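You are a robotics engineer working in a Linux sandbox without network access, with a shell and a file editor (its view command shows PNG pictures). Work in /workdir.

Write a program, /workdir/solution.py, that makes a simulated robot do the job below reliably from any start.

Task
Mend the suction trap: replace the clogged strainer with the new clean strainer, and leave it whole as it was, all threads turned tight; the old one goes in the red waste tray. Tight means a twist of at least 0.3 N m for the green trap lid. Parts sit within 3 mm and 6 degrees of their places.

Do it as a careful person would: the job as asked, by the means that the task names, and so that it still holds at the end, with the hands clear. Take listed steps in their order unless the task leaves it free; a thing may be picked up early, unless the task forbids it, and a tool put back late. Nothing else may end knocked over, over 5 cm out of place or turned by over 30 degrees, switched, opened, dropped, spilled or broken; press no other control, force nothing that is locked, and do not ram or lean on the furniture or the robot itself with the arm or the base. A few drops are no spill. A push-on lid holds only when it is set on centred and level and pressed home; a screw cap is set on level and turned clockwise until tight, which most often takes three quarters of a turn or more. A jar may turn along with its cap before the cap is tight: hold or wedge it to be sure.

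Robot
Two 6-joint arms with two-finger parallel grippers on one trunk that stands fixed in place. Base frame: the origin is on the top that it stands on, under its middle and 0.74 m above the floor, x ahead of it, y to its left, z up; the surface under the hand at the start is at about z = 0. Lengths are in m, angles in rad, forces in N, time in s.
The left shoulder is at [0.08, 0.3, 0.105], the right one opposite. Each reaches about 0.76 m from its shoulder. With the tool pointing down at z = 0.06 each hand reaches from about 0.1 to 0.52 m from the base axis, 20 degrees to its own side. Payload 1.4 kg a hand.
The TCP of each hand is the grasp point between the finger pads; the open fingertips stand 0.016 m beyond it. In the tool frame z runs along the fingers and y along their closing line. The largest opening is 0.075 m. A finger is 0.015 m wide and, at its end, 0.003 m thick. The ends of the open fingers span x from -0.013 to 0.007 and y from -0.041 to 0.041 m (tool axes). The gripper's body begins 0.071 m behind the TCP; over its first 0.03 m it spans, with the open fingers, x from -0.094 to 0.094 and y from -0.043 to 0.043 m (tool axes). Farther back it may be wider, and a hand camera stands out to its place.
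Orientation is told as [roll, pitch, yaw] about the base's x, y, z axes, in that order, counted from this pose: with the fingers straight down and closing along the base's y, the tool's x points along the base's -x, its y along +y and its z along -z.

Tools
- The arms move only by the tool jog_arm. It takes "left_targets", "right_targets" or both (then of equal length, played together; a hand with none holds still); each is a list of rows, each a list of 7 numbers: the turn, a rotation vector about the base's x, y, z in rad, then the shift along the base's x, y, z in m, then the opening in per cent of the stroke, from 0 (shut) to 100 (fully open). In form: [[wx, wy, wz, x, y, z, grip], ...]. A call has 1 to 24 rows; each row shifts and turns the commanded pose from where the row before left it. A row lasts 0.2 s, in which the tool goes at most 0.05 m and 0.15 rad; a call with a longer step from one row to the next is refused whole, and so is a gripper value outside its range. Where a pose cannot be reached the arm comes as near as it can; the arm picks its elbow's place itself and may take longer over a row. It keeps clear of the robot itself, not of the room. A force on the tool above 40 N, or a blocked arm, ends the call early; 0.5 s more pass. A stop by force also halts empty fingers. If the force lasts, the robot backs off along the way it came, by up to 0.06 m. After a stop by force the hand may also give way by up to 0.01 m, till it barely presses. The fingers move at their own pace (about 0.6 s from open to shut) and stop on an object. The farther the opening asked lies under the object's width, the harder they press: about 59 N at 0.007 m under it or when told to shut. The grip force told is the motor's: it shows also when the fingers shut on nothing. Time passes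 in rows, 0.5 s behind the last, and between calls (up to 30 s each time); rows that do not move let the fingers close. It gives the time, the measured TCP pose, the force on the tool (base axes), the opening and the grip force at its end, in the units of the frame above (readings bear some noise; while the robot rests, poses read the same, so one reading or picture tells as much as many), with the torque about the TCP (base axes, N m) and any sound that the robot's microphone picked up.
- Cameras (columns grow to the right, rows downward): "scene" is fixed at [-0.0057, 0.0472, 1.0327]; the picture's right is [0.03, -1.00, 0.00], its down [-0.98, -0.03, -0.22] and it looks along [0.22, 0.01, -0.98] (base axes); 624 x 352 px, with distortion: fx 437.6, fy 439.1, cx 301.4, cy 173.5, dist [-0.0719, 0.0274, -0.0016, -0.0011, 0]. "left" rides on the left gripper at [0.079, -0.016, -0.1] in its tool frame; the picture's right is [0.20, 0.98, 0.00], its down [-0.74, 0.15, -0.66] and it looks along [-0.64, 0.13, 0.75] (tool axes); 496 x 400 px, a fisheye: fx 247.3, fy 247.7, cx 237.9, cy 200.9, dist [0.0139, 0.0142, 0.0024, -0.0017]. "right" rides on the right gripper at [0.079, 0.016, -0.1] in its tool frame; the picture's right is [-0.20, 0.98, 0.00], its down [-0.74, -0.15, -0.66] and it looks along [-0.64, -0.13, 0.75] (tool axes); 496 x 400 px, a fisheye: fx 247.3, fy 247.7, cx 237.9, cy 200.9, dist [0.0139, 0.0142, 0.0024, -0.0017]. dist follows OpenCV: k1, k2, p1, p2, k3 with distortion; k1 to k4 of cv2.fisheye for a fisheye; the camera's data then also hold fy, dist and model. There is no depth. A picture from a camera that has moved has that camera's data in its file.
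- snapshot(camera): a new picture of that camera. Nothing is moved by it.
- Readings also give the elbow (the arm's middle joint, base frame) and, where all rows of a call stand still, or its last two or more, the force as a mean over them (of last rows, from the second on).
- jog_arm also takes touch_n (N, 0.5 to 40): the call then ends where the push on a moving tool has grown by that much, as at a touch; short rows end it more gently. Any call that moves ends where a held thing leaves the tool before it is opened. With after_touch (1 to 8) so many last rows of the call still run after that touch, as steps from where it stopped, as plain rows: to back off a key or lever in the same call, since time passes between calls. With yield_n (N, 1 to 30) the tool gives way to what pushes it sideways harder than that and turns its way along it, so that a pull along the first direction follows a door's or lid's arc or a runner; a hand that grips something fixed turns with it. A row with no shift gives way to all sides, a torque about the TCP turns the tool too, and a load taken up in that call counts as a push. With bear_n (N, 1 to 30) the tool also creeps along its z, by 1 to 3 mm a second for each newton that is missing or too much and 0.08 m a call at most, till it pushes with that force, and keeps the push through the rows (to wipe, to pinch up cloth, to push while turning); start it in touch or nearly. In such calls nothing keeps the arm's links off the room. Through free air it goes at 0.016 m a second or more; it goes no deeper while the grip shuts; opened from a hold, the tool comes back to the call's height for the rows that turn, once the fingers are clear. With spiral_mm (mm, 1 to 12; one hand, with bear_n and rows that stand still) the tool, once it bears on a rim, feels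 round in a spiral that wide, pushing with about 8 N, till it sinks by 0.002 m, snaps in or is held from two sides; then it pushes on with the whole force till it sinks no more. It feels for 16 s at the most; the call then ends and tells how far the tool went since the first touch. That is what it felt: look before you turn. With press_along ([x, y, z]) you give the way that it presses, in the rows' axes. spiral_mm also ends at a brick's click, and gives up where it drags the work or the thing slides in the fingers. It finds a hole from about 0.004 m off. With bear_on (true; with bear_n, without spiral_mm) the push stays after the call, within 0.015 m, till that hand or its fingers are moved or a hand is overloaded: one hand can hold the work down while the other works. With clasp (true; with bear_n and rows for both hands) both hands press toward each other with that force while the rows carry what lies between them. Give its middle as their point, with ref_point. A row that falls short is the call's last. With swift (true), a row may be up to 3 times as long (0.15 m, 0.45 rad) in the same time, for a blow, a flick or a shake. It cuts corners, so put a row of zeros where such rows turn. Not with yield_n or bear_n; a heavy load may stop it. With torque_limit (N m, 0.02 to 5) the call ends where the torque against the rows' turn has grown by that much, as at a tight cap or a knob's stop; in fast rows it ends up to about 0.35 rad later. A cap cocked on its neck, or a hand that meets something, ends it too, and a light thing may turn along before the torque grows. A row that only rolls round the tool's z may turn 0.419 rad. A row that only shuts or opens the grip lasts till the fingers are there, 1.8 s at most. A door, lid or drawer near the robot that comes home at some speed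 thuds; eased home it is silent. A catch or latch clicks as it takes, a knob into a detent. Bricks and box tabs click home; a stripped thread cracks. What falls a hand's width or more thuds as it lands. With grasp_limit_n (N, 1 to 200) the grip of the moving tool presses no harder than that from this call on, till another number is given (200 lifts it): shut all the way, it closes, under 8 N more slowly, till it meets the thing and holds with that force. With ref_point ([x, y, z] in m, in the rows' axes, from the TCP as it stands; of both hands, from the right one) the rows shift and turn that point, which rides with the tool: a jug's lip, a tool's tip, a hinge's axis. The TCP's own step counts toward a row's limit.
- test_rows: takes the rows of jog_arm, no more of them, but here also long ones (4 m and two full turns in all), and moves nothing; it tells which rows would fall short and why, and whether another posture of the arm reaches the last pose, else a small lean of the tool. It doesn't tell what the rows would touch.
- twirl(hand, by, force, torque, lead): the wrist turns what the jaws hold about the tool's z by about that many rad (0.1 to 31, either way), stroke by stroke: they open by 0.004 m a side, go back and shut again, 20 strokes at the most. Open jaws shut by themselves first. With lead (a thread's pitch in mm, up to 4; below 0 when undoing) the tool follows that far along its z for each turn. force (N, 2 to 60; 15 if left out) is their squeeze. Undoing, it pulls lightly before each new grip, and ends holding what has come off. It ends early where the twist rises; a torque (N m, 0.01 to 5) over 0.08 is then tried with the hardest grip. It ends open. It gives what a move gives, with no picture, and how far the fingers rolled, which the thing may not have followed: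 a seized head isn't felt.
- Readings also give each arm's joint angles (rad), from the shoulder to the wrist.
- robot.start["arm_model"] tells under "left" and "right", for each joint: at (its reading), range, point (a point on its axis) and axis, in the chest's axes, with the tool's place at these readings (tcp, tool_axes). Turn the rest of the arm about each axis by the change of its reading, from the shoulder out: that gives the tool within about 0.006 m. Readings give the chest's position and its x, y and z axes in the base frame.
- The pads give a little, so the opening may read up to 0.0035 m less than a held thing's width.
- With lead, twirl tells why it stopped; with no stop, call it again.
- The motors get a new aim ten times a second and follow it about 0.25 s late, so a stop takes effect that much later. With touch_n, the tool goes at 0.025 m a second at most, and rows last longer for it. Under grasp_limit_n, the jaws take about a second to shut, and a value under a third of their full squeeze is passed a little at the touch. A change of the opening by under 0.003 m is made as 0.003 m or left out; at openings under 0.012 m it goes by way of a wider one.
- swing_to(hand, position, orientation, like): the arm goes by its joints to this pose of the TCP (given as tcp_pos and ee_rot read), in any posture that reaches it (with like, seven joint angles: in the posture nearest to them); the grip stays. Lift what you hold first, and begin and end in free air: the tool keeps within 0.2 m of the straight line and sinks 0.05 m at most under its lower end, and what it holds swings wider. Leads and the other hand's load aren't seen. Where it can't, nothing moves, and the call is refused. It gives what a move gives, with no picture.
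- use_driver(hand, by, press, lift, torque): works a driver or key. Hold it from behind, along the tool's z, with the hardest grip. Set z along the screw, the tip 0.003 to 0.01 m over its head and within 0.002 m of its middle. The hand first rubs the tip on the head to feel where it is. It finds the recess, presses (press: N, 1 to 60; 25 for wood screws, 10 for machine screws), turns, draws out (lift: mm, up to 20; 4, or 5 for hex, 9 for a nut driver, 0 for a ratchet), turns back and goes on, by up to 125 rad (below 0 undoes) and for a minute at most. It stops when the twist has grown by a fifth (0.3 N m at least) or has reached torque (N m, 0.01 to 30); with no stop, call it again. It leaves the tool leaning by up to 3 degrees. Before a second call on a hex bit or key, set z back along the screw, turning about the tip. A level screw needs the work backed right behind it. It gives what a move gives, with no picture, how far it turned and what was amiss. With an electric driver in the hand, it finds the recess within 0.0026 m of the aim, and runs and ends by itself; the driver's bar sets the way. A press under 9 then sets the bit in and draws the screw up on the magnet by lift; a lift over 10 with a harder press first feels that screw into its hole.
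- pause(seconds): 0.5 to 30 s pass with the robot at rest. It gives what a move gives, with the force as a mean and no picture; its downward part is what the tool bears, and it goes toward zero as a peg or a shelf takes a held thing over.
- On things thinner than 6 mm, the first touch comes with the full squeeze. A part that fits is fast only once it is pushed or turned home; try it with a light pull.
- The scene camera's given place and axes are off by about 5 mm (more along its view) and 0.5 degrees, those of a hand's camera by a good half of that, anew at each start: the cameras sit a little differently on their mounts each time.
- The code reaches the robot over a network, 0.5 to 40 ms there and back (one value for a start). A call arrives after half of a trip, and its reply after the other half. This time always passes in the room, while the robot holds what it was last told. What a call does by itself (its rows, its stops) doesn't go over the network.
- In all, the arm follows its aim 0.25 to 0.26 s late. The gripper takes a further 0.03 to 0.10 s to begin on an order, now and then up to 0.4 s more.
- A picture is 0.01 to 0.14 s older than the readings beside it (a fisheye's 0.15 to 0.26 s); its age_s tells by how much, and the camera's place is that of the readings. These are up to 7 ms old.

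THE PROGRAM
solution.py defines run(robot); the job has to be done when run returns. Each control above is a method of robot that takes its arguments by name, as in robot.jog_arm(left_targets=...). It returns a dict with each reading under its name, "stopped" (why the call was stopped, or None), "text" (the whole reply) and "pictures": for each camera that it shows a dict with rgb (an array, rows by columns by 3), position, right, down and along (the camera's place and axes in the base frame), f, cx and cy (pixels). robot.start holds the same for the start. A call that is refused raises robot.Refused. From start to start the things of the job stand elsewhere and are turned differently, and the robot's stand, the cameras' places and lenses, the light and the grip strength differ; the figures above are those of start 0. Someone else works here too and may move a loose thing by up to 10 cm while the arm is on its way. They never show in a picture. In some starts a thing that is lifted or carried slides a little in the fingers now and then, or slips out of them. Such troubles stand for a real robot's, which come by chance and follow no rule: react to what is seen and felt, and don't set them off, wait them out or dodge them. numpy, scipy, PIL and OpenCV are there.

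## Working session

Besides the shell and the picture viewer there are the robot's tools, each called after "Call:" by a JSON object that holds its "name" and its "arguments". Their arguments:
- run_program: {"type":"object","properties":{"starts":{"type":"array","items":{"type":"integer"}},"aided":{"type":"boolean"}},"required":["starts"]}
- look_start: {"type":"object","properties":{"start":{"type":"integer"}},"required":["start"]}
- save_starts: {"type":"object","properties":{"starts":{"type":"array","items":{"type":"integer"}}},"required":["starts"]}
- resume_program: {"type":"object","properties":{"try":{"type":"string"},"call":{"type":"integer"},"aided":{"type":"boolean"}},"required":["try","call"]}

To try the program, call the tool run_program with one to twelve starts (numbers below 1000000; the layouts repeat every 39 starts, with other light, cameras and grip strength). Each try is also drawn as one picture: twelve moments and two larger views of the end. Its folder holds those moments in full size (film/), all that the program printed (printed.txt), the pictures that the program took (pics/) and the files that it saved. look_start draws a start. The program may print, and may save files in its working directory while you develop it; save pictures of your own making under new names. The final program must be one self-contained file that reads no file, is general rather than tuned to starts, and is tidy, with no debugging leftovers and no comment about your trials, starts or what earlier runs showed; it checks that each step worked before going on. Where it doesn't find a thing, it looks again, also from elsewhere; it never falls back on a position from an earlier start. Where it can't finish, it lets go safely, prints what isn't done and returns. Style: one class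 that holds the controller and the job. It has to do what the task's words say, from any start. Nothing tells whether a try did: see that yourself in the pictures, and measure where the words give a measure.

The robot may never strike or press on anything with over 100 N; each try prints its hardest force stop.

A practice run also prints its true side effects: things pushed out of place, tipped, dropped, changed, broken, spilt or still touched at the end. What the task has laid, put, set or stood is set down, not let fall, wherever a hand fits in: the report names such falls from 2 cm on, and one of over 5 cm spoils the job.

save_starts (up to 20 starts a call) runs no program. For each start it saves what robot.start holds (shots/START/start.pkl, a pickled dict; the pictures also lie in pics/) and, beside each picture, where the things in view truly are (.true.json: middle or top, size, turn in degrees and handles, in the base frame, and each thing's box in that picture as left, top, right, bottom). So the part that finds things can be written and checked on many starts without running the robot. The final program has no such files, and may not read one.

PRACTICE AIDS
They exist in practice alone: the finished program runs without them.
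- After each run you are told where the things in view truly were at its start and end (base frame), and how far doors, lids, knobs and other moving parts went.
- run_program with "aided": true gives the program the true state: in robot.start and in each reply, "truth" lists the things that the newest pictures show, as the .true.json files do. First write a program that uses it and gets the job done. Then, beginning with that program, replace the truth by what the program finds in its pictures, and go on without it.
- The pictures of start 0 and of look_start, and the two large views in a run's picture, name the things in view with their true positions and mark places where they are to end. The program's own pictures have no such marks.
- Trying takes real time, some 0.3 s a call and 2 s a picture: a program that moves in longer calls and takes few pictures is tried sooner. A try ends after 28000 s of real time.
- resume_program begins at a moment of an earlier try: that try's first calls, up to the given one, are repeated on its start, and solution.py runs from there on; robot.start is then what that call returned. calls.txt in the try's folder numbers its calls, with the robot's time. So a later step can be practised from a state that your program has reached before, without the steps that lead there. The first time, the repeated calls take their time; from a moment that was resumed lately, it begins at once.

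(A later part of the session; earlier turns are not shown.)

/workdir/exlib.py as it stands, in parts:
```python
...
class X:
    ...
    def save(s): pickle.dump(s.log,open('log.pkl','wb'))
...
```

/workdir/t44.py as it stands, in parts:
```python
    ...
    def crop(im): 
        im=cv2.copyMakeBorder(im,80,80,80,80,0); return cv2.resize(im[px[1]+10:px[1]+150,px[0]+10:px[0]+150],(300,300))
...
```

Call:
{"name": "run_program", "arguments": {"starts": [5097,5099,5100,5102,5103,5105,5106,5108,5086,5094]}}

```text
start 5097: the program ran to its end; ended at 663 s after 414 calls; force stops 0; side effects: none; picture: runs/046_start5097/film.png
truly, at the start (base frame, m): suction trap middle [0.342, 0.025, 0.049], turned -88.0 degrees; clean strainer middle [0.441, 0.212, 0.04], turned 100.0 degrees; green trap lid middle [0.342, 0.025, 0.107], turned -88.0 degrees; red waste tray top [0.149, -0.066, 0.004], turned -117.0 degrees; yellow probe middle [0.391, -0.382, 0.019], turned -90.0 degrees; green plugger middle [0.359, -0.382, 0.019], turned -90.0 degrees; blue mirror middle [0.327, -0.387, 0.019], turned -90.0 degrees; instrument rest middle [0.31, -0.368, 0.01], turned -90.0 degrees; black spatula middle [0.295, -0.386, 0.019], turned -90.0 degrees; purple burnisher middle [0.263, -0.382, 0.019], turned -90.0 degrees; red scaler middle [0.231, -0.382, 0.019], turned -90.0 degrees; leaflet middle [0.624, -0.28, 0.133], turned -90.0 degrees; leaflet middle [0.651, 0.165, 0.133], turned -91.0 degrees; large cassette lid middle [0.437, -0.61, 0.125], turned to 112.0 degrees (shut 0.0, open 112.0); large steel cassette middle [0.31, -0.61, 0.018], turned -90.0 degrees; red waste tray middle [0.149, -0.066, 0.014], turned -117.0 degrees
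truly, at the end (base frame, m): suction trap middle [0.342, 0.025, 0.049], turned -88.0 degrees; green trap lid middle [0.342, 0.025, 0.107], turned -48.0 degrees; clogged strainer middle [0.149, -0.066, 0.044], turned -121.0 degrees; red waste tray top [0.149, -0.066, 0.004], turned -117.0 degrees; yellow probe middle [0.391, -0.382, 0.019], turned -90.0 degrees; green plugger middle [0.359, -0.382, 0.019], turned -90.0 degrees; blue mirror middle [0.327, -0.387, 0.019], turned -90.0 degrees; instrument rest middle [0.31, -0.368, 0.01], turned -90.0 degrees; black spatula middle [0.295, -0.386, 0.019], turned -90.0 degrees; purple burnisher middle [0.263, -0.382, 0.019], turned -90.0 degrees; red scaler middle [0.231, -0.382, 0.019], turned -90.0 degrees; leaflet middle [0.624, -0.28, 0.133], turned -90.0 degrees; large cassette lid middle [0.437, -0.61, 0.125], turned to 112.0 degrees (shut 0.0, open 112.0); large steel cassette middle [0.31, -0.61, 0.018], turned -90.0 degrees; red waste tray middle [0.149, -0.066, 0.014], turned -117.0 degrees
truly, parts that move: large cassette lid turns from 0 (shut) to 112 (open) degrees: 112 at the start, 112 to 112 on the way, 112 at the end
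Setback: the clean strainer is elsewhere than planned.
The trap is closed and its lid is tight.

start 5099: the program ran to its end; ended at 618 s after 370 calls; force stops 0; side effects: none; picture: runs/046_start5099/film.png
truly, at the start (base frame, m): suction trap middle [0.332, 0.041, 0.049], turned -78.0 degrees; clean strainer middle [0.224, 0.212, 0.04], turned 67.0 degrees; green trap lid middle [0.332, 0.041, 0.107], turned -78.0 degrees; red waste tray top [0.304, -0.167, 0.004], turned -90.0 degrees; yellow probe middle [0.391, -0.382, 0.019], turned -90.0 degrees; green plugger middle [0.359, -0.382, 0.019], turned -90.0 degrees; blue mirror middle [0.327, -0.387, 0.019], turned -90.0 degrees; instrument rest middle [0.31, -0.368, 0.01], turned -90.0 degrees; black spatula middle [0.295, -0.386, 0.019], turned -90.0 degrees; purple burnisher middle [0.263, -0.382, 0.019], turned -90.0 degrees; red waste tray middle [0.304, -0.167, 0.014], turned -90.0 degrees; red scaler middle [0.231, -0.382, 0.019], turned -90.0 degrees; leaflet middle [0.624, -0.28, 0.133], turned -90.0 degrees; leaflet middle [0.596, 0.163, 0.133], turned -88.0 degrees; large cassette lid middle [0.437, -0.61, 0.125], turned to 112.0 degrees (shut 0.0, open 112.0); large steel cassette middle [0.31, -0.61, 0.018], turned -90.0 degrees
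truly, at the end (base frame, m): suction trap middle [0.332, 0.041, 0.049], turned -78.0 degrees; green trap lid middle [0.332, 0.041, 0.107], turned -41.0 degrees; clogged strainer middle [0.306, -0.177, 0.044], turned -96.0 degrees; red waste tray top [0.304, -0.167, 0.004], turned -90.0 degrees; purple burnisher middle [0.263, -0.382, 0.019], turned -90.0 degrees; red scaler middle [0.231, -0.382, 0.019], turned -90.0 degrees; black spatula middle [0.295, -0.386, 0.019], turned -90.0 degrees; blue mirror middle [0.327, -0.387, 0.019], turned -90.0 degrees; instrument rest middle [0.31, -0.368, 0.01], turned -90.0 degrees; green plugger middle [0.359, -0.382, 0.019], turned -90.0 degrees; yellow probe middle [0.391, -0.382, 0.019], turned -90.0 degrees; large steel cassette middle [0.31, -0.61, 0.018], turned -90.0 degrees; large cassette lid middle [0.437, -0.61, 0.125], turned to 112.0 degrees (shut 0.0, open 112.0); red waste tray middle [0.304, -0.167, 0.014], turned -90.0 degrees; leaflet middle [0.624, -0.28, 0.133], turned -90.0 degrees; leaflet middle [0.596, 0.163, 0.133], turned -88.0 degrees
truly, parts that move: large cassette lid turns from 0 (shut) to 112 (open) degrees: 112 at the start, 112 to 112 on the way, 112 at the end
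The trap is closed and its lid is tight.

start 5100: the program ran to its end; ended at 1203 s after 566 calls; force stops 0; side effects: none; picture: runs/046_start5100/film.png
truly, at the start (base frame, m): suction trap middle [0.219, 0.025, 0.049], turned -89.0 degrees; clean strainer middle [0.213, 0.198, 0.04], turned -111.0 degrees; green trap lid middle [0.219, 0.025, 0.107], turned -89.0 degrees; red waste tray top [0.25, -0.178, 0.004], turned -66.0 degrees; yellow probe middle [0.391, -0.382, 0.019], turned -90.0 degrees; green plugger middle [0.359, -0.382, 0.019], turned -90.0 degrees; blue mirror middle [0.327, -0.387, 0.019], turned -90.0 degrees; instrument rest middle [0.31, -0.368, 0.01], turned -90.0 degrees; black spatula middle [0.295, -0.386, 0.019], turned -90.0 degrees; purple burnisher middle [0.263, -0.382, 0.019], turned -90.0 degrees; red scaler middle [0.231, -0.382, 0.019], turned -90.0 degrees; red waste tray middle [0.25, -0.178, 0.014], turned -66.0 degrees; leaflet middle [0.624, -0.28, 0.133], turned -90.0 degrees; leaflet middle [0.662, 0.181, 0.133], turned -91.0 degrees; large cassette lid middle [0.437, -0.61, 0.125], turned to 112.0 degrees (shut 0.0, open 112.0); large steel cassette middle [0.31, -0.61, 0.018], turned -90.0 degrees
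truly, at the end (base frame, m): suction trap middle [0.219, 0.025, 0.049], turned -89.0 degrees; green trap lid middle [0.219, 0.025, 0.107], turned 45.0 degrees; clogged strainer middle [0.251, -0.178, 0.044], turned -10.0 degrees; red waste tray top [0.245, -0.172, 0.004], turned -76.0 degrees; red scaler middle [0.231, -0.382, 0.019], turned -90.0 degrees; purple burnisher middle [0.263, -0.382, 0.019], turned -90.0 degrees; black spatula middle [0.295, -0.386, 0.019], turned -90.0 degrees; blue mirror middle [0.327, -0.387, 0.019], turned -90.0 degrees; instrument rest middle [0.31, -0.368, 0.01], turned -90.0 degrees; green plugger middle [0.359, -0.382, 0.019], turned -90.0 degrees; yellow probe middle [0.391, -0.382, 0.019], turned -90.0 degrees; large steel cassette middle [0.31, -0.61, 0.018], turned -90.0 degrees; large cassette lid middle [0.437, -0.61, 0.125], turned to 112.0 degrees (shut 0.0, open 112.0); red waste tray middle [0.245, -0.172, 0.014], turned -76.0 degrees; leaflet middle [0.624, -0.28, 0.133], turned -90.0 degrees
truly, parts that move: large cassette lid turns from 0 (shut) to 112 (open) degrees: 112 at the start, 112 to 112 on the way, 112 at the end
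Setback: the left arm was stopped.
Setback: the left arm was stopped.
Setback: the clogged strainer does not come down to its spot.
Setback: the clogged strainer does not come down to its spot.
Setback: the right arm was stopped.
The trap is closed and its lid is tight.

start 5102: the program ran to its end; ended at 636 s after 384 calls; force stops 0; side effects: none; picture: runs/046_start5102/film.png
truly, at the start (base frame, m): suction trap middle [0.18, 0.043, 0.049], turned -61.0 degrees; clean strainer middle [0.416, -0.002, 0.04], turned 169.0 degrees; green trap lid middle [0.18, 0.043, 0.107], turned -61.0 degrees; red waste tray top [0.34, -0.169, 0.004], turned -69.0 degrees; yellow probe middle [0.391, -0.382, 0.019], turned -90.0 degrees; green plugger middle [0.359, -0.382, 0.019], turned -90.0 degrees; blue mirror middle [0.327, -0.387, 0.019], turned -90.0 degrees; instrument rest middle [0.31, -0.368, 0.01], turned -90.0 degrees; black spatula middle [0.295, -0.386, 0.019], turned -90.0 degrees; red waste tray middle [0.34, -0.169, 0.014], turned -69.0 degrees; purple burnisher middle [0.263, -0.382, 0.019], turned -90.0 degrees; red scaler middle [0.231, -0.382, 0.019], turned -90.0 degrees; leaflet middle [0.624, -0.28, 0.133], turned -90.0 degrees; leaflet middle [0.6, 0.171, 0.133], turned -90.0 degrees; large cassette lid middle [0.437, -0.61, 0.125], turned to 112.0 degrees (shut 0.0, open 112.0); large steel cassette middle [0.31, -0.61, 0.018], turned -90.0 degrees
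truly, at the end (base frame, m): suction trap middle [0.18, 0.043, 0.049], turned -61.0 degrees; green trap lid middle [0.18, 0.043, 0.107], turned -27.0 degrees; clogged strainer middle [0.341, -0.169, 0.044], turned -107.0 degrees; red waste tray top [0.34, -0.169, 0.004], turned -69.0 degrees; black spatula middle [0.295, -0.386, 0.019], turned -90.0 degrees; purple burnisher middle [0.263, -0.382, 0.019], turned -90.0 degrees; blue mirror middle [0.327, -0.387, 0.019], turned -90.0 degrees; red scaler middle [0.231, -0.382, 0.019], turned -90.0 degrees; instrument rest middle [0.31, -0.368, 0.01], turned -90.0 degrees; green plugger middle [0.359, -0.382, 0.019], turned -90.0 degrees; yellow probe middle [0.391, -0.382, 0.019], turned -90.0 degrees; red waste tray middle [0.34, -0.169, 0.014], turned -69.0 degrees; large cassette lid middle [0.437, -0.61, 0.125], turned to 112.0 degrees (shut 0.0, open 112.0); large steel cassette middle [0.31, -0.61, 0.018], turned -90.0 degrees; leaflet middle [0.624, -0.28, 0.133], turned -90.0 degrees; leaflet middle [0.6, 0.171, 0.133], turned -90.0 degrees
truly, parts that move: large cassette lid turns from 0 (shut) to 112 (open) degrees: 112 at the start, 112 to 112 on the way, 112 at the end
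The trap is closed and its lid is tight.

start 5103: the program ran to its end; ended at 611 s after 367 calls; force stops 0; side effects: none; picture: runs/046_start5103/film.png
truly, at the start (base frame, m): suction trap middle [0.178, 0.084, 0.049], turned -110.0 degrees; clean strainer middle [0.321, 0.053, 0.04], turned 179.0 degrees; green trap lid middle [0.178, 0.084, 0.107], turned -110.0 degrees; red waste tray top [0.239, -0.118, 0.004], turned -99.0 degrees; yellow probe middle [0.391, -0.382, 0.019], turned -90.0 degrees; green plugger middle [0.359, -0.382, 0.019], turned -90.0 degrees; blue mirror middle [0.327, -0.387, 0.019], turned -90.0 degrees; instrument rest middle [0.31, -0.368, 0.01], turned -90.0 degrees; black spatula middle [0.295, -0.386, 0.019], turned -90.0 degrees; purple burnisher middle [0.263, -0.382, 0.019], turned -90.0 degrees; red scaler middle [0.231, -0.382, 0.019], turned -90.0 degrees; leaflet middle [0.571, 0.164, 0.133], turned -94.0 degrees; leaflet middle [0.624, -0.28, 0.133], turned -90.0 degrees; red waste tray middle [0.239, -0.118, 0.014], turned -99.0 degrees; large cassette lid middle [0.437, -0.61, 0.125], turned to 112.0 degrees (shut 0.0, open 112.0); large steel cassette middle [0.31, -0.61, 0.018], turned -90.0 degrees
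truly, at the end (base frame, m): suction trap middle [0.178, 0.085, 0.049], turned -110.0 degrees; green trap lid middle [0.178, 0.085, 0.107], turned -61.0 degrees; clogged strainer middle [0.239, -0.116, 0.044], turned -115.0 degrees; red waste tray top [0.239, -0.118, 0.004], turned -99.0 degrees; yellow probe middle [0.391, -0.382, 0.019], turned -90.0 degrees; green plugger middle [0.359, -0.382, 0.019], turned -90.0 degrees; blue mirror middle [0.327, -0.387, 0.019], turned -90.0 degrees; instrument rest middle [0.31, -0.368, 0.01], turned -90.0 degrees; black spatula middle [0.295, -0.386, 0.019], turned -90.0 degrees; purple burnisher middle [0.263, -0.382, 0.019], turned -90.0 degrees; red scaler middle [0.231, -0.382, 0.019], turned -90.0 degrees; leaflet middle [0.624, -0.28, 0.133], turned -90.0 degrees; red waste tray middle [0.239, -0.118, 0.014], turned -99.0 degrees; large cassette lid middle [0.437, -0.61, 0.125], turned to 112.0 degrees (shut 0.0, open 112.0); large steel cassette middle [0.31, -0.61, 0.018], turned -90.0 degrees; leaflet middle [0.571, 0.164, 0.133], turned -94.0 degrees
truly, parts that move: large cassette lid turns from 0 (shut) to 112 (open) degrees: 112 at the start, 112 to 112 on the way, 112 at the end
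The trap is closed and its lid is tight.

start 5105: the program ran to its end; ended at 611 s after 367 calls; force stops 0; side effects: none; picture: runs/046_start5105/film.png
truly, at the start (base frame, m): suction trap middle [0.318, 0.011, 0.049], turned -85.0 degrees; clean strainer middle [0.346, 0.179, 0.04], turned -31.0 degrees; green trap lid middle [0.318, 0.011, 0.107], turned -85.0 degrees; red waste tray top [0.132, -0.1, 0.004], turned -77.0 degrees; leaflet middle [0.574, -0.33, 0.133], turned -90.0 degrees; yellow probe middle [0.341, -0.432, 0.019], turned -90.0 degrees; green plugger middle [0.309, -0.432, 0.019], turned -90.0 degrees; blue mirror middle [0.277, -0.437, 0.019], turned -90.0 degrees; leaflet middle [0.539, 0.118, 0.133], turned -93.0 degrees; instrument rest middle [0.26, -0.418, 0.01], turned -90.0 degrees; black spatula middle [0.245, -0.436, 0.019], turned -90.0 degrees; purple burnisher middle [0.213, -0.432, 0.019], turned -90.0 degrees; red scaler middle [0.181, -0.432, 0.019], turned -90.0 degrees; red waste tray middle [0.132, -0.1, 0.014], turned -77.0 degrees; large cassette lid middle [0.387, -0.66, 0.125], turned to 112.0 degrees (shut 0.0, open 112.0); large steel cassette middle [0.26, -0.66, 0.018], turned -90.0 degrees
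truly, at the end (base frame, m): suction trap middle [0.318, 0.011, 0.049], turned -85.0 degrees; green trap lid middle [0.318, 0.011, 0.107], turned -46.0 degrees; clogged strainer middle [0.131, -0.1, 0.044], turned -131.0 degrees; red waste tray top [0.132, -0.1, 0.004], turned -77.0 degrees; leaflet middle [0.574, -0.33, 0.133], turned -90.0 degrees; yellow probe middle [0.341, -0.432, 0.019], turned -90.0 degrees; green plugger middle [0.309, -0.432, 0.019], turned -90.0 degrees; blue mirror middle [0.277, -0.437, 0.019], turned -90.0 degrees; instrument rest middle [0.26, -0.418, 0.01], turned -90.0 degrees; black spatula middle [0.245, -0.436, 0.019], turned -90.0 degrees; purple burnisher middle [0.213, -0.432, 0.019], turned -90.0 degrees; red scaler middle [0.181, -0.432, 0.019], turned -90.0 degrees; leaflet middle [0.539, 0.118, 0.133], turned -93.0 degrees; red waste tray middle [0.132, -0.1, 0.014], turned -77.0 degrees; large cassette lid middle [0.387, -0.66, 0.125], turned to 112.0 degrees (shut 0.0, open 112.0); large steel cassette middle [0.26, -0.66, 0.018], turned -90.0 degrees
truly, parts that move: large cassette lid turns from 0 (shut) to 112 (open) degrees: 112 at the start, 112 to 112 on the way, 112 at the end
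The trap is closed and its lid is tight.

start 5106: the program ran to its end; ended at 618 s after 362 calls; force stops 0; side effects: none; picture: runs/046_start5106/film.png
truly, at the start (base frame, m): suction trap middle [0.194, 0.123, 0.049], turned -119.0 degrees; clean strainer middle [0.263, 0.302, 0.04], turned 146.0 degrees; green trap lid middle [0.194, 0.123, 0.107], turned -119.0 degrees; red waste tray top [0.21, -0.123, 0.004], turned -60.0 degrees; yellow probe middle [0.391, -0.382, 0.019], turned -90.0 degrees; green plugger middle [0.359, -0.382, 0.019], turned -90.0 degrees; blue mirror middle [0.327, -0.387, 0.019], turned -90.0 degrees; instrument rest middle [0.31, -0.368, 0.01], turned -90.0 degrees; black spatula middle [0.295, -0.386, 0.019], turned -90.0 degrees; purple burnisher middle [0.263, -0.382, 0.019], turned -90.0 degrees; leaflet middle [0.551, 0.172, 0.133], turned -97.0 degrees; red scaler middle [0.231, -0.382, 0.019], turned -90.0 degrees; leaflet middle [0.624, -0.28, 0.133], turned -90.0 degrees; red waste tray middle [0.21, -0.123, 0.014], turned -60.0 degrees; large cassette lid middle [0.437, -0.61, 0.125], turned to 112.0 degrees (shut 0.0, open 112.0); large steel cassette middle [0.31, -0.61, 0.018], turned -90.0 degrees
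truly, at the end (base frame, m): suction trap middle [0.194, 0.123, 0.049], turned -119.0 degrees; green trap lid middle [0.194, 0.123, 0.107], turned -93.0 degrees; clogged strainer middle [0.21, -0.121, 0.044], turned -137.0 degrees; red waste tray top [0.21, -0.123, 0.004], turned -60.0 degrees; purple burnisher middle [0.263, -0.382, 0.019], turned -90.0 degrees; red scaler middle [0.231, -0.382, 0.019], turned -90.0 degrees; black spatula middle [0.295, -0.386, 0.019], turned -90.0 degrees; blue mirror middle [0.327, -0.387, 0.019], turned -90.0 degrees; instrument rest middle [0.31, -0.368, 0.01], turned -90.0 degrees; green plugger middle [0.359, -0.382, 0.019], turned -90.0 degrees; yellow probe middle [0.391, -0.382, 0.019], turned -90.0 degrees; large steel cassette middle [0.31, -0.61, 0.018], turned -90.0 degrees; large cassette lid middle [0.437, -0.61, 0.125], turned to 112.0 degrees (shut 0.0, open 112.0); red waste tray middle [0.21, -0.123, 0.014], turned -60.0 degrees; leaflet middle [0.551, 0.172, 0.133], turned -97.0 degrees; leaflet middle [0.624, -0.28, 0.133], turned -90.0 degrees
truly, parts that move: large cassette lid turns from 0 (shut) to 112 (open) degrees: 112 at the start, 112 to 112 on the way, 112 at the end
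The trap is closed and its lid is tight.

start 5108: the program ran to its end; ended at 634 s after 395 calls; force stops 0; side effects: none; picture: runs/046_start5108/film.png
truly, at the start (base frame, m): suction trap middle [0.245, 0.005, 0.049], turned -60.0 degrees; clean strainer middle [0.173, 0.196, 0.04], turned -51.0 degrees; green trap lid middle [0.245, 0.005, 0.107], turned -60.0 degrees; red waste tray top [0.191, -0.193, 0.004], turned -96.0 degrees; leaflet middle [0.574, -0.33, 0.133], turned -90.0 degrees; yellow probe middle [0.341, -0.432, 0.019], turned -90.0 degrees; green plugger middle [0.309, -0.432, 0.019], turned -90.0 degrees; blue mirror middle [0.277, -0.437, 0.019], turned -90.0 degrees; leaflet middle [0.534, 0.122, 0.133], turned -96.0 degrees; instrument rest middle [0.26, -0.418, 0.01], turned -90.0 degrees; black spatula middle [0.245, -0.436, 0.019], turned -90.0 degrees; purple burnisher middle [0.213, -0.432, 0.019], turned -90.0 degrees; red waste tray middle [0.191, -0.193, 0.014], turned -96.0 degrees; red scaler middle [0.181, -0.432, 0.019], turned -90.0 degrees; large cassette lid middle [0.387, -0.66, 0.125], turned to 112.0 degrees (shut 0.0, open 112.0); large steel cassette middle [0.26, -0.66, 0.018], turned -90.0 degrees
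truly, at the end (base frame, m): suction trap middle [0.245, 0.006, 0.049], turned -60.0 degrees; green trap lid middle [0.245, 0.006, 0.107], turned -25.0 degrees; clogged strainer middle [0.192, -0.198, 0.044], turned -78.0 degrees; red waste tray top [0.191, -0.193, 0.004], turned -96.0 degrees; black spatula middle [0.245, -0.436, 0.019], turned -90.0 degrees; blue mirror middle [0.277, -0.437, 0.019], turned -90.0 degrees; purple burnisher middle [0.213, -0.432, 0.019], turned -90.0 degrees; green plugger middle [0.309, -0.432, 0.019], turned -90.0 degrees; red scaler middle [0.181, -0.432, 0.019], turned -90.0 degrees; instrument rest middle [0.26, -0.418, 0.01], turned -90.0 degrees; yellow probe middle [0.341, -0.432, 0.019], turned -90.0 degrees; red waste tray middle [0.191, -0.193, 0.014], turned -96.0 degrees; large cassette lid middle [0.387, -0.66, 0.125], turned to 112.0 degrees (shut 0.0, open 112.0); large steel cassette middle [0.26, -0.66, 0.018], turned -90.0 degrees; leaflet middle [0.574, -0.33, 0.133], turned -90.0 degrees; leaflet middle [0.534, 0.122, 0.133], turned -96.0 degrees
truly, parts that move: large cassette lid turns from 0 (shut) to 112 (open) degrees: 112 at the start, 112 to 112 on the way, 112 at the end
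The trap is closed and its lid is tight.

start 5086: the program ran to its end; ended at 611 s after 369 calls; force stops 0; side effects: none; picture: runs/046_start5086/film.png
truly, at the start (base frame, m): suction trap middle [0.236, 0.431, 0.049], turned -38.0 degrees; clean strainer middle [0.265, 0.625, 0.04], turned 44.0 degrees; green trap lid middle [0.236, 0.431, 0.107], turned -38.0 degrees; red waste tray top [0.277, 0.225, 0.004], turned -81.0 degrees; large steel cassette middle [0.31, -0.26, 0.018], turned -90.0 degrees; large cassette lid middle [0.437, -0.26, 0.125], turned to 112.0 degrees (shut 0.0, open 112.0); blue mirror middle [0.327, -0.037, 0.019], turned -90.0 degrees; black spatula middle [0.295, -0.036, 0.019], turned -90.0 degrees; purple burnisher middle [0.263, -0.032, 0.019], turned -90.0 degrees; green plugger middle [0.359, -0.032, 0.019], turned -90.0 degrees; red scaler middle [0.231, -0.032, 0.019], turned -90.0 degrees; instrument rest middle [0.31, -0.018, 0.01], turned -90.0 degrees; yellow probe middle [0.391, -0.032, 0.019], turned -90.0 degrees; leaflet middle [0.547, 0.521, 0.133], turned -95.0 degrees; red waste tray middle [0.277, 0.225, 0.014], turned -81.0 degrees
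truly, at the end (base frame, m): suction trap middle [0.236, 0.431, 0.049], turned -38.0 degrees; green trap lid middle [0.236, 0.431, 0.107], turned -4.0 degrees; clogged strainer middle [0.276, 0.225, 0.044], turned -97.0 degrees; red waste tray top [0.277, 0.225, 0.004], turned -81.0 degrees; large steel cassette middle [0.31, -0.26, 0.018], turned -90.0 degrees; large cassette lid middle [0.437, -0.26, 0.125], turned to 112.0 degrees (shut 0.0, open 112.0); red waste tray middle [0.277, 0.225, 0.014], turned -81.0 degrees; blue mirror middle [0.327, -0.037, 0.019], turned -90.0 degrees; black spatula middle [0.295, -0.036, 0.019], turned -90.0 degrees; purple burnisher middle [0.263, -0.032, 0.019], turned -90.0 degrees; green plugger middle [0.359, -0.032, 0.019], turned -90.0 degrees; red scaler middle [0.231, -0.032, 0.019], turned -90.0 degrees; instrument rest middle [0.31, -0.018, 0.01], turned -90.0 degrees; yellow probe middle [0.391, -0.032, 0.019], turned -90.0 degrees; leaflet middle [0.547, 0.521, 0.133], turned -95.0 degrees
truly, parts that move: large cassette lid turns from 0 (shut) to 112 (open) degrees: 112 at the start, 112 to 112 on the way, 112 at the end
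Setback: the clean strainer is elsewhere than planned.
The trap is closed and its lid is tight.

start 5094: the program ran to its end; ended at 613 s after 359 calls; force stops 0; side effects: none; picture: runs/046_start5094/film.png
truly, at the start (base frame, m): suction trap middle [0.164, -0.011, 0.049], turned -88.0 degrees; clean strainer middle [0.398, 0.125, 0.04], turned -164.0 degrees; green trap lid middle [0.164, -0.011, 0.107], turned -88.0 degrees; red waste tray top [0.34, 0.003, 0.004], turned -82.0 degrees; yellow probe middle [0.391, -0.382, 0.019], turned -90.0 degrees; green plugger middle [0.359, -0.382, 0.019], turned -90.0 degrees; blue mirror middle [0.327, -0.387, 0.019], turned -90.0 degrees; instrument rest middle [0.31, -0.368, 0.01], turned -90.0 degrees; black spatula middle [0.295, -0.386, 0.019], turned -90.0 degrees; purple burnisher middle [0.263, -0.382, 0.019], turned -90.0 degrees; leaflet middle [0.567, 0.177, 0.133], turned -94.0 degrees; red scaler middle [0.231, -0.382, 0.019], turned -90.0 degrees; leaflet middle [0.624, -0.28, 0.133], turned -90.0 degrees; red waste tray middle [0.34, 0.003, 0.014], turned -82.0 degrees; large cassette lid middle [0.437, -0.61, 0.125], turned to 112.0 degrees (shut 0.0, open 112.0); large steel cassette middle [0.31, -0.61, 0.018], turned -90.0 degrees
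truly, at the end (base frame, m): suction trap middle [0.164, -0.011, 0.049], turned -88.0 degrees; green trap lid middle [0.164, -0.011, 0.107], turned -49.0 degrees; clogged strainer middle [0.339, 0.005, 0.044], turned -62.0 degrees; red waste tray top [0.34, 0.003, 0.004], turned -82.0 degrees; yellow probe middle [0.391, -0.382, 0.019], turned -90.0 degrees; green plugger middle [0.359, -0.382, 0.019], turned -90.0 degrees; blue mirror middle [0.327, -0.387, 0.019], turned -90.0 degrees; instrument rest middle [0.31, -0.368, 0.01], turned -90.0 degrees; black spatula middle [0.295, -0.386, 0.019], turned -90.0 degrees; purple burnisher middle [0.263, -0.382, 0.019], turned -90.0 degrees; red scaler middle [0.231, -0.382, 0.019], turned -90.0 degrees; leaflet middle [0.624, -0.28, 0.133], turned -90.0 degrees; large cassette lid middle [0.437, -0.61, 0.125], turned to 112.0 degrees (shut 0.0, open 112.0); red waste tray middle [0.34, 0.003, 0.014], turned -82.0 degrees; large steel cassette middle [0.31, -0.61, 0.018], turned -90.0 degrees; leaflet middle [0.567, 0.177, 0.133], turned -94.0 degrees
truly, parts that move: large cassette lid turns from 0 (shut) to 112 (open) degrees: 112 at the start, 112 to 112 on the way, 112 at the end
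The trap is closed and its lid is tight.
```

```bash
cd /workdir && python3 -c "
from PIL import Image, ImageDraw
import glob,os
f=[x for x in sorted(glob.glob('runs/046_start5100/pics/*.png')) if 'scene' not in x][11:-4]
print(len(f)); n=10; w,h=198,160
W=Image.new('RGB',(n*w,h*((len(f)+n-1)//n)))
for i,k in enumerate(f):
    im=Image.open(k).convert('RGB').crop((60,0,436,304)).resize((w,h)); ImageDraw.Draw(im).text((3,h-12),os.path.basename(k)[:5],fill=(255,255,0))
    W.paste(im,((i%n)*w,(i//n)*h))
W.save('chk5100.png')"
```

```text
77
```

View /workdir/chk5100.png

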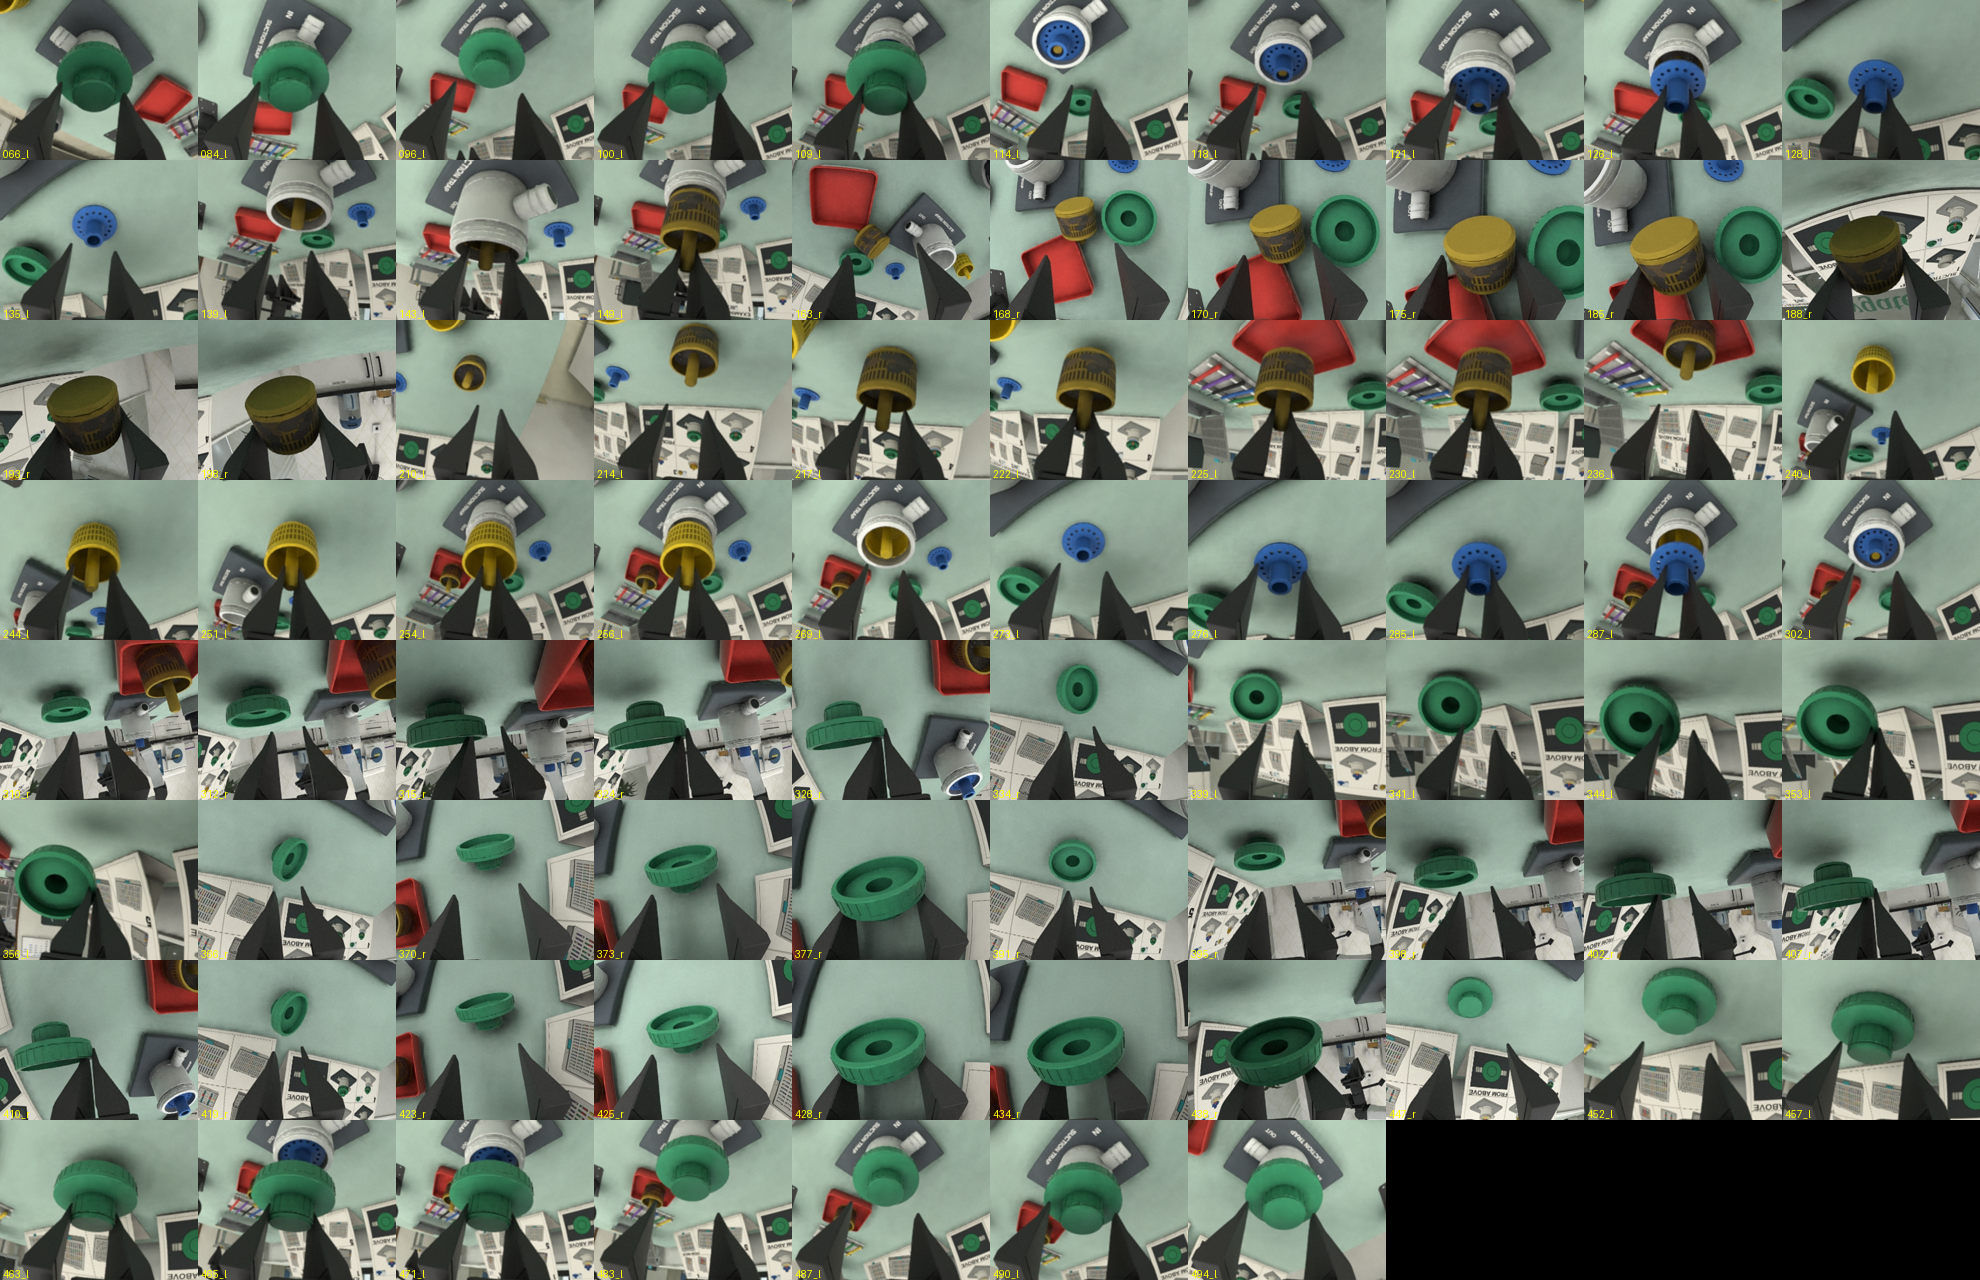

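```bash
cd /workdir && python3 -c "
from PIL import Image, ImageDraw
import glob,os
R=[d for d in sorted(glob.glob('runs/046_*')) if '5100' not in d]; w,h=170,140
W=Image.new('RGB',(len(R)*w,3*h))
for i,d in enumerate(R):
    f=sorted(glob.glob(d+'/pics/*.png')); pre=[f[k-1] for k in range(1,len(f)) if 'scene' in f[k]]
    for j,k in enumerate(pre[-3:-1]+[f[-1]]):
        im=Image.open(k).convert('RGB').crop((115,0,375,214)).resize((w,h)); ImageDraw.Draw(im).text((3,h-12),d[-4:],fill=(255,255,0)); W.paste(im,(i*w,j*h))
W.save('chk046.png')"; cmp solution.py runs/046_start5100/solution.py && echo final file is the tested one
```

```text
final file is the tested one
```

View /workdir/chk046.png

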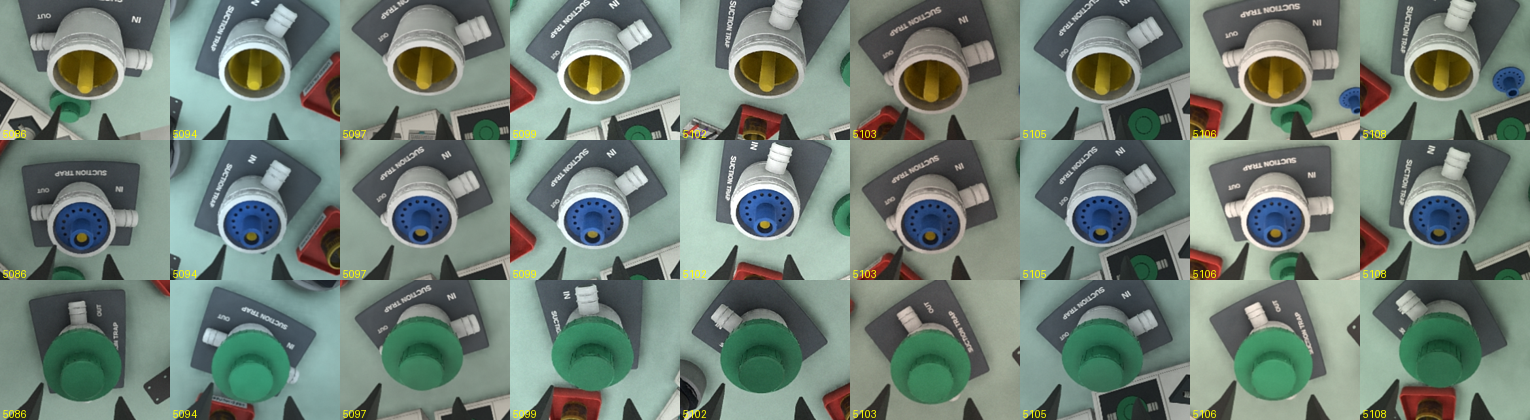

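```bash
cd /workdir && cmp solution.py solution_v6.py && echo "same as tested build" && python -m py_compile solution.py && echo compiles && wc -l solution.py && grep -n "^class \|^def " solution.py; grep -n -i "truth\|open(\|imwrite\|pickle\|np.load\|np.save" solution.py | head
```

```text
same as tested build
compiles
1849 solution.py
15:def frame(place=(0, 0, 0), turn=(0, 0, 0)):
24:def inverse(pose):
28:def carry(pose, points):
32:def unit(vectors):
36:def gap(start, end):
42:def stepped(pose, step):
47:def swung(pose, point, turn):
52:def arc(start, end):
58:def wrapped(angle):
67:def turned(colours, profile, place=np.eye(4)):
73:def tapered(colour, low, high, place=np.eye(4)):
85:def meet(solid, eye, rays):
112:def cast(scene, rays):
125:def contours(shape, eye, pitch):
154:def project(view, points):
172:def unproject(view, pixels):
186:def sample(image, pixels):
194:def in_picture(view, pixels, margin=3):
199:def ramp(values, low, high):
203:def table_colour(view, known=None):
217:def make_view(picture, pose, known_table=None):
247:def expected_edges(view, shape, pose, others, spacing):
270:def find_edges(view, edges, reach):
295:def pixel_rates(view, points, normals, pivot):
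303:def fit(view, shape, pose, doubt, others=(), reaches=(14, 8, 4, 3)):
335:def strainer(colours, wall):
379:def loose_seat(name):
384:def gripper_shape(width):
395:def hand_points(width):
404:def part_points(name):
413:def uncertainty(shift, turn, axes=np.eye(3)):
419:def covered(view, scene):
427:def agreement(view, shape, pose, others):
444:def examine(view, shape, pose, doubt, others, reaches=(14, 8, 4, 3)):
454:def on_level(view, pixels, height):
461:def patches(view, name, hidden):
474:def trap_guesses(view, hidden):
511:def arm_geometry(model, chest):
524:def shifted(geometry, shift):
529:def forward(geometry, joints):
539:def backward(geometry, pose):
561:def stretch(places):
567:def upright(point, yaw):
571:def axial(pose, yaw):
577:def leaning(height, lean):
582:def yaw_of(pose):
586:def tilt_of(pose):
590:def raised(pose, height):
594:def backed(pose, distance, toppled):
599:def moved(shape, pose):
603:def rod(start, end, radius):
610:def resting(name, tilt, yaw=0.0):
616:def lowest(name, pose):
620:def middle_of(name, pose):
624:def distance_to_segment(points, start, end):
629:def camera_pose(picture):
648:def cost_of(choice):
652:def best_fit(results):
656:def affordable(grips, stances):
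662:class TrapMender:
1848:def run(robot):
```

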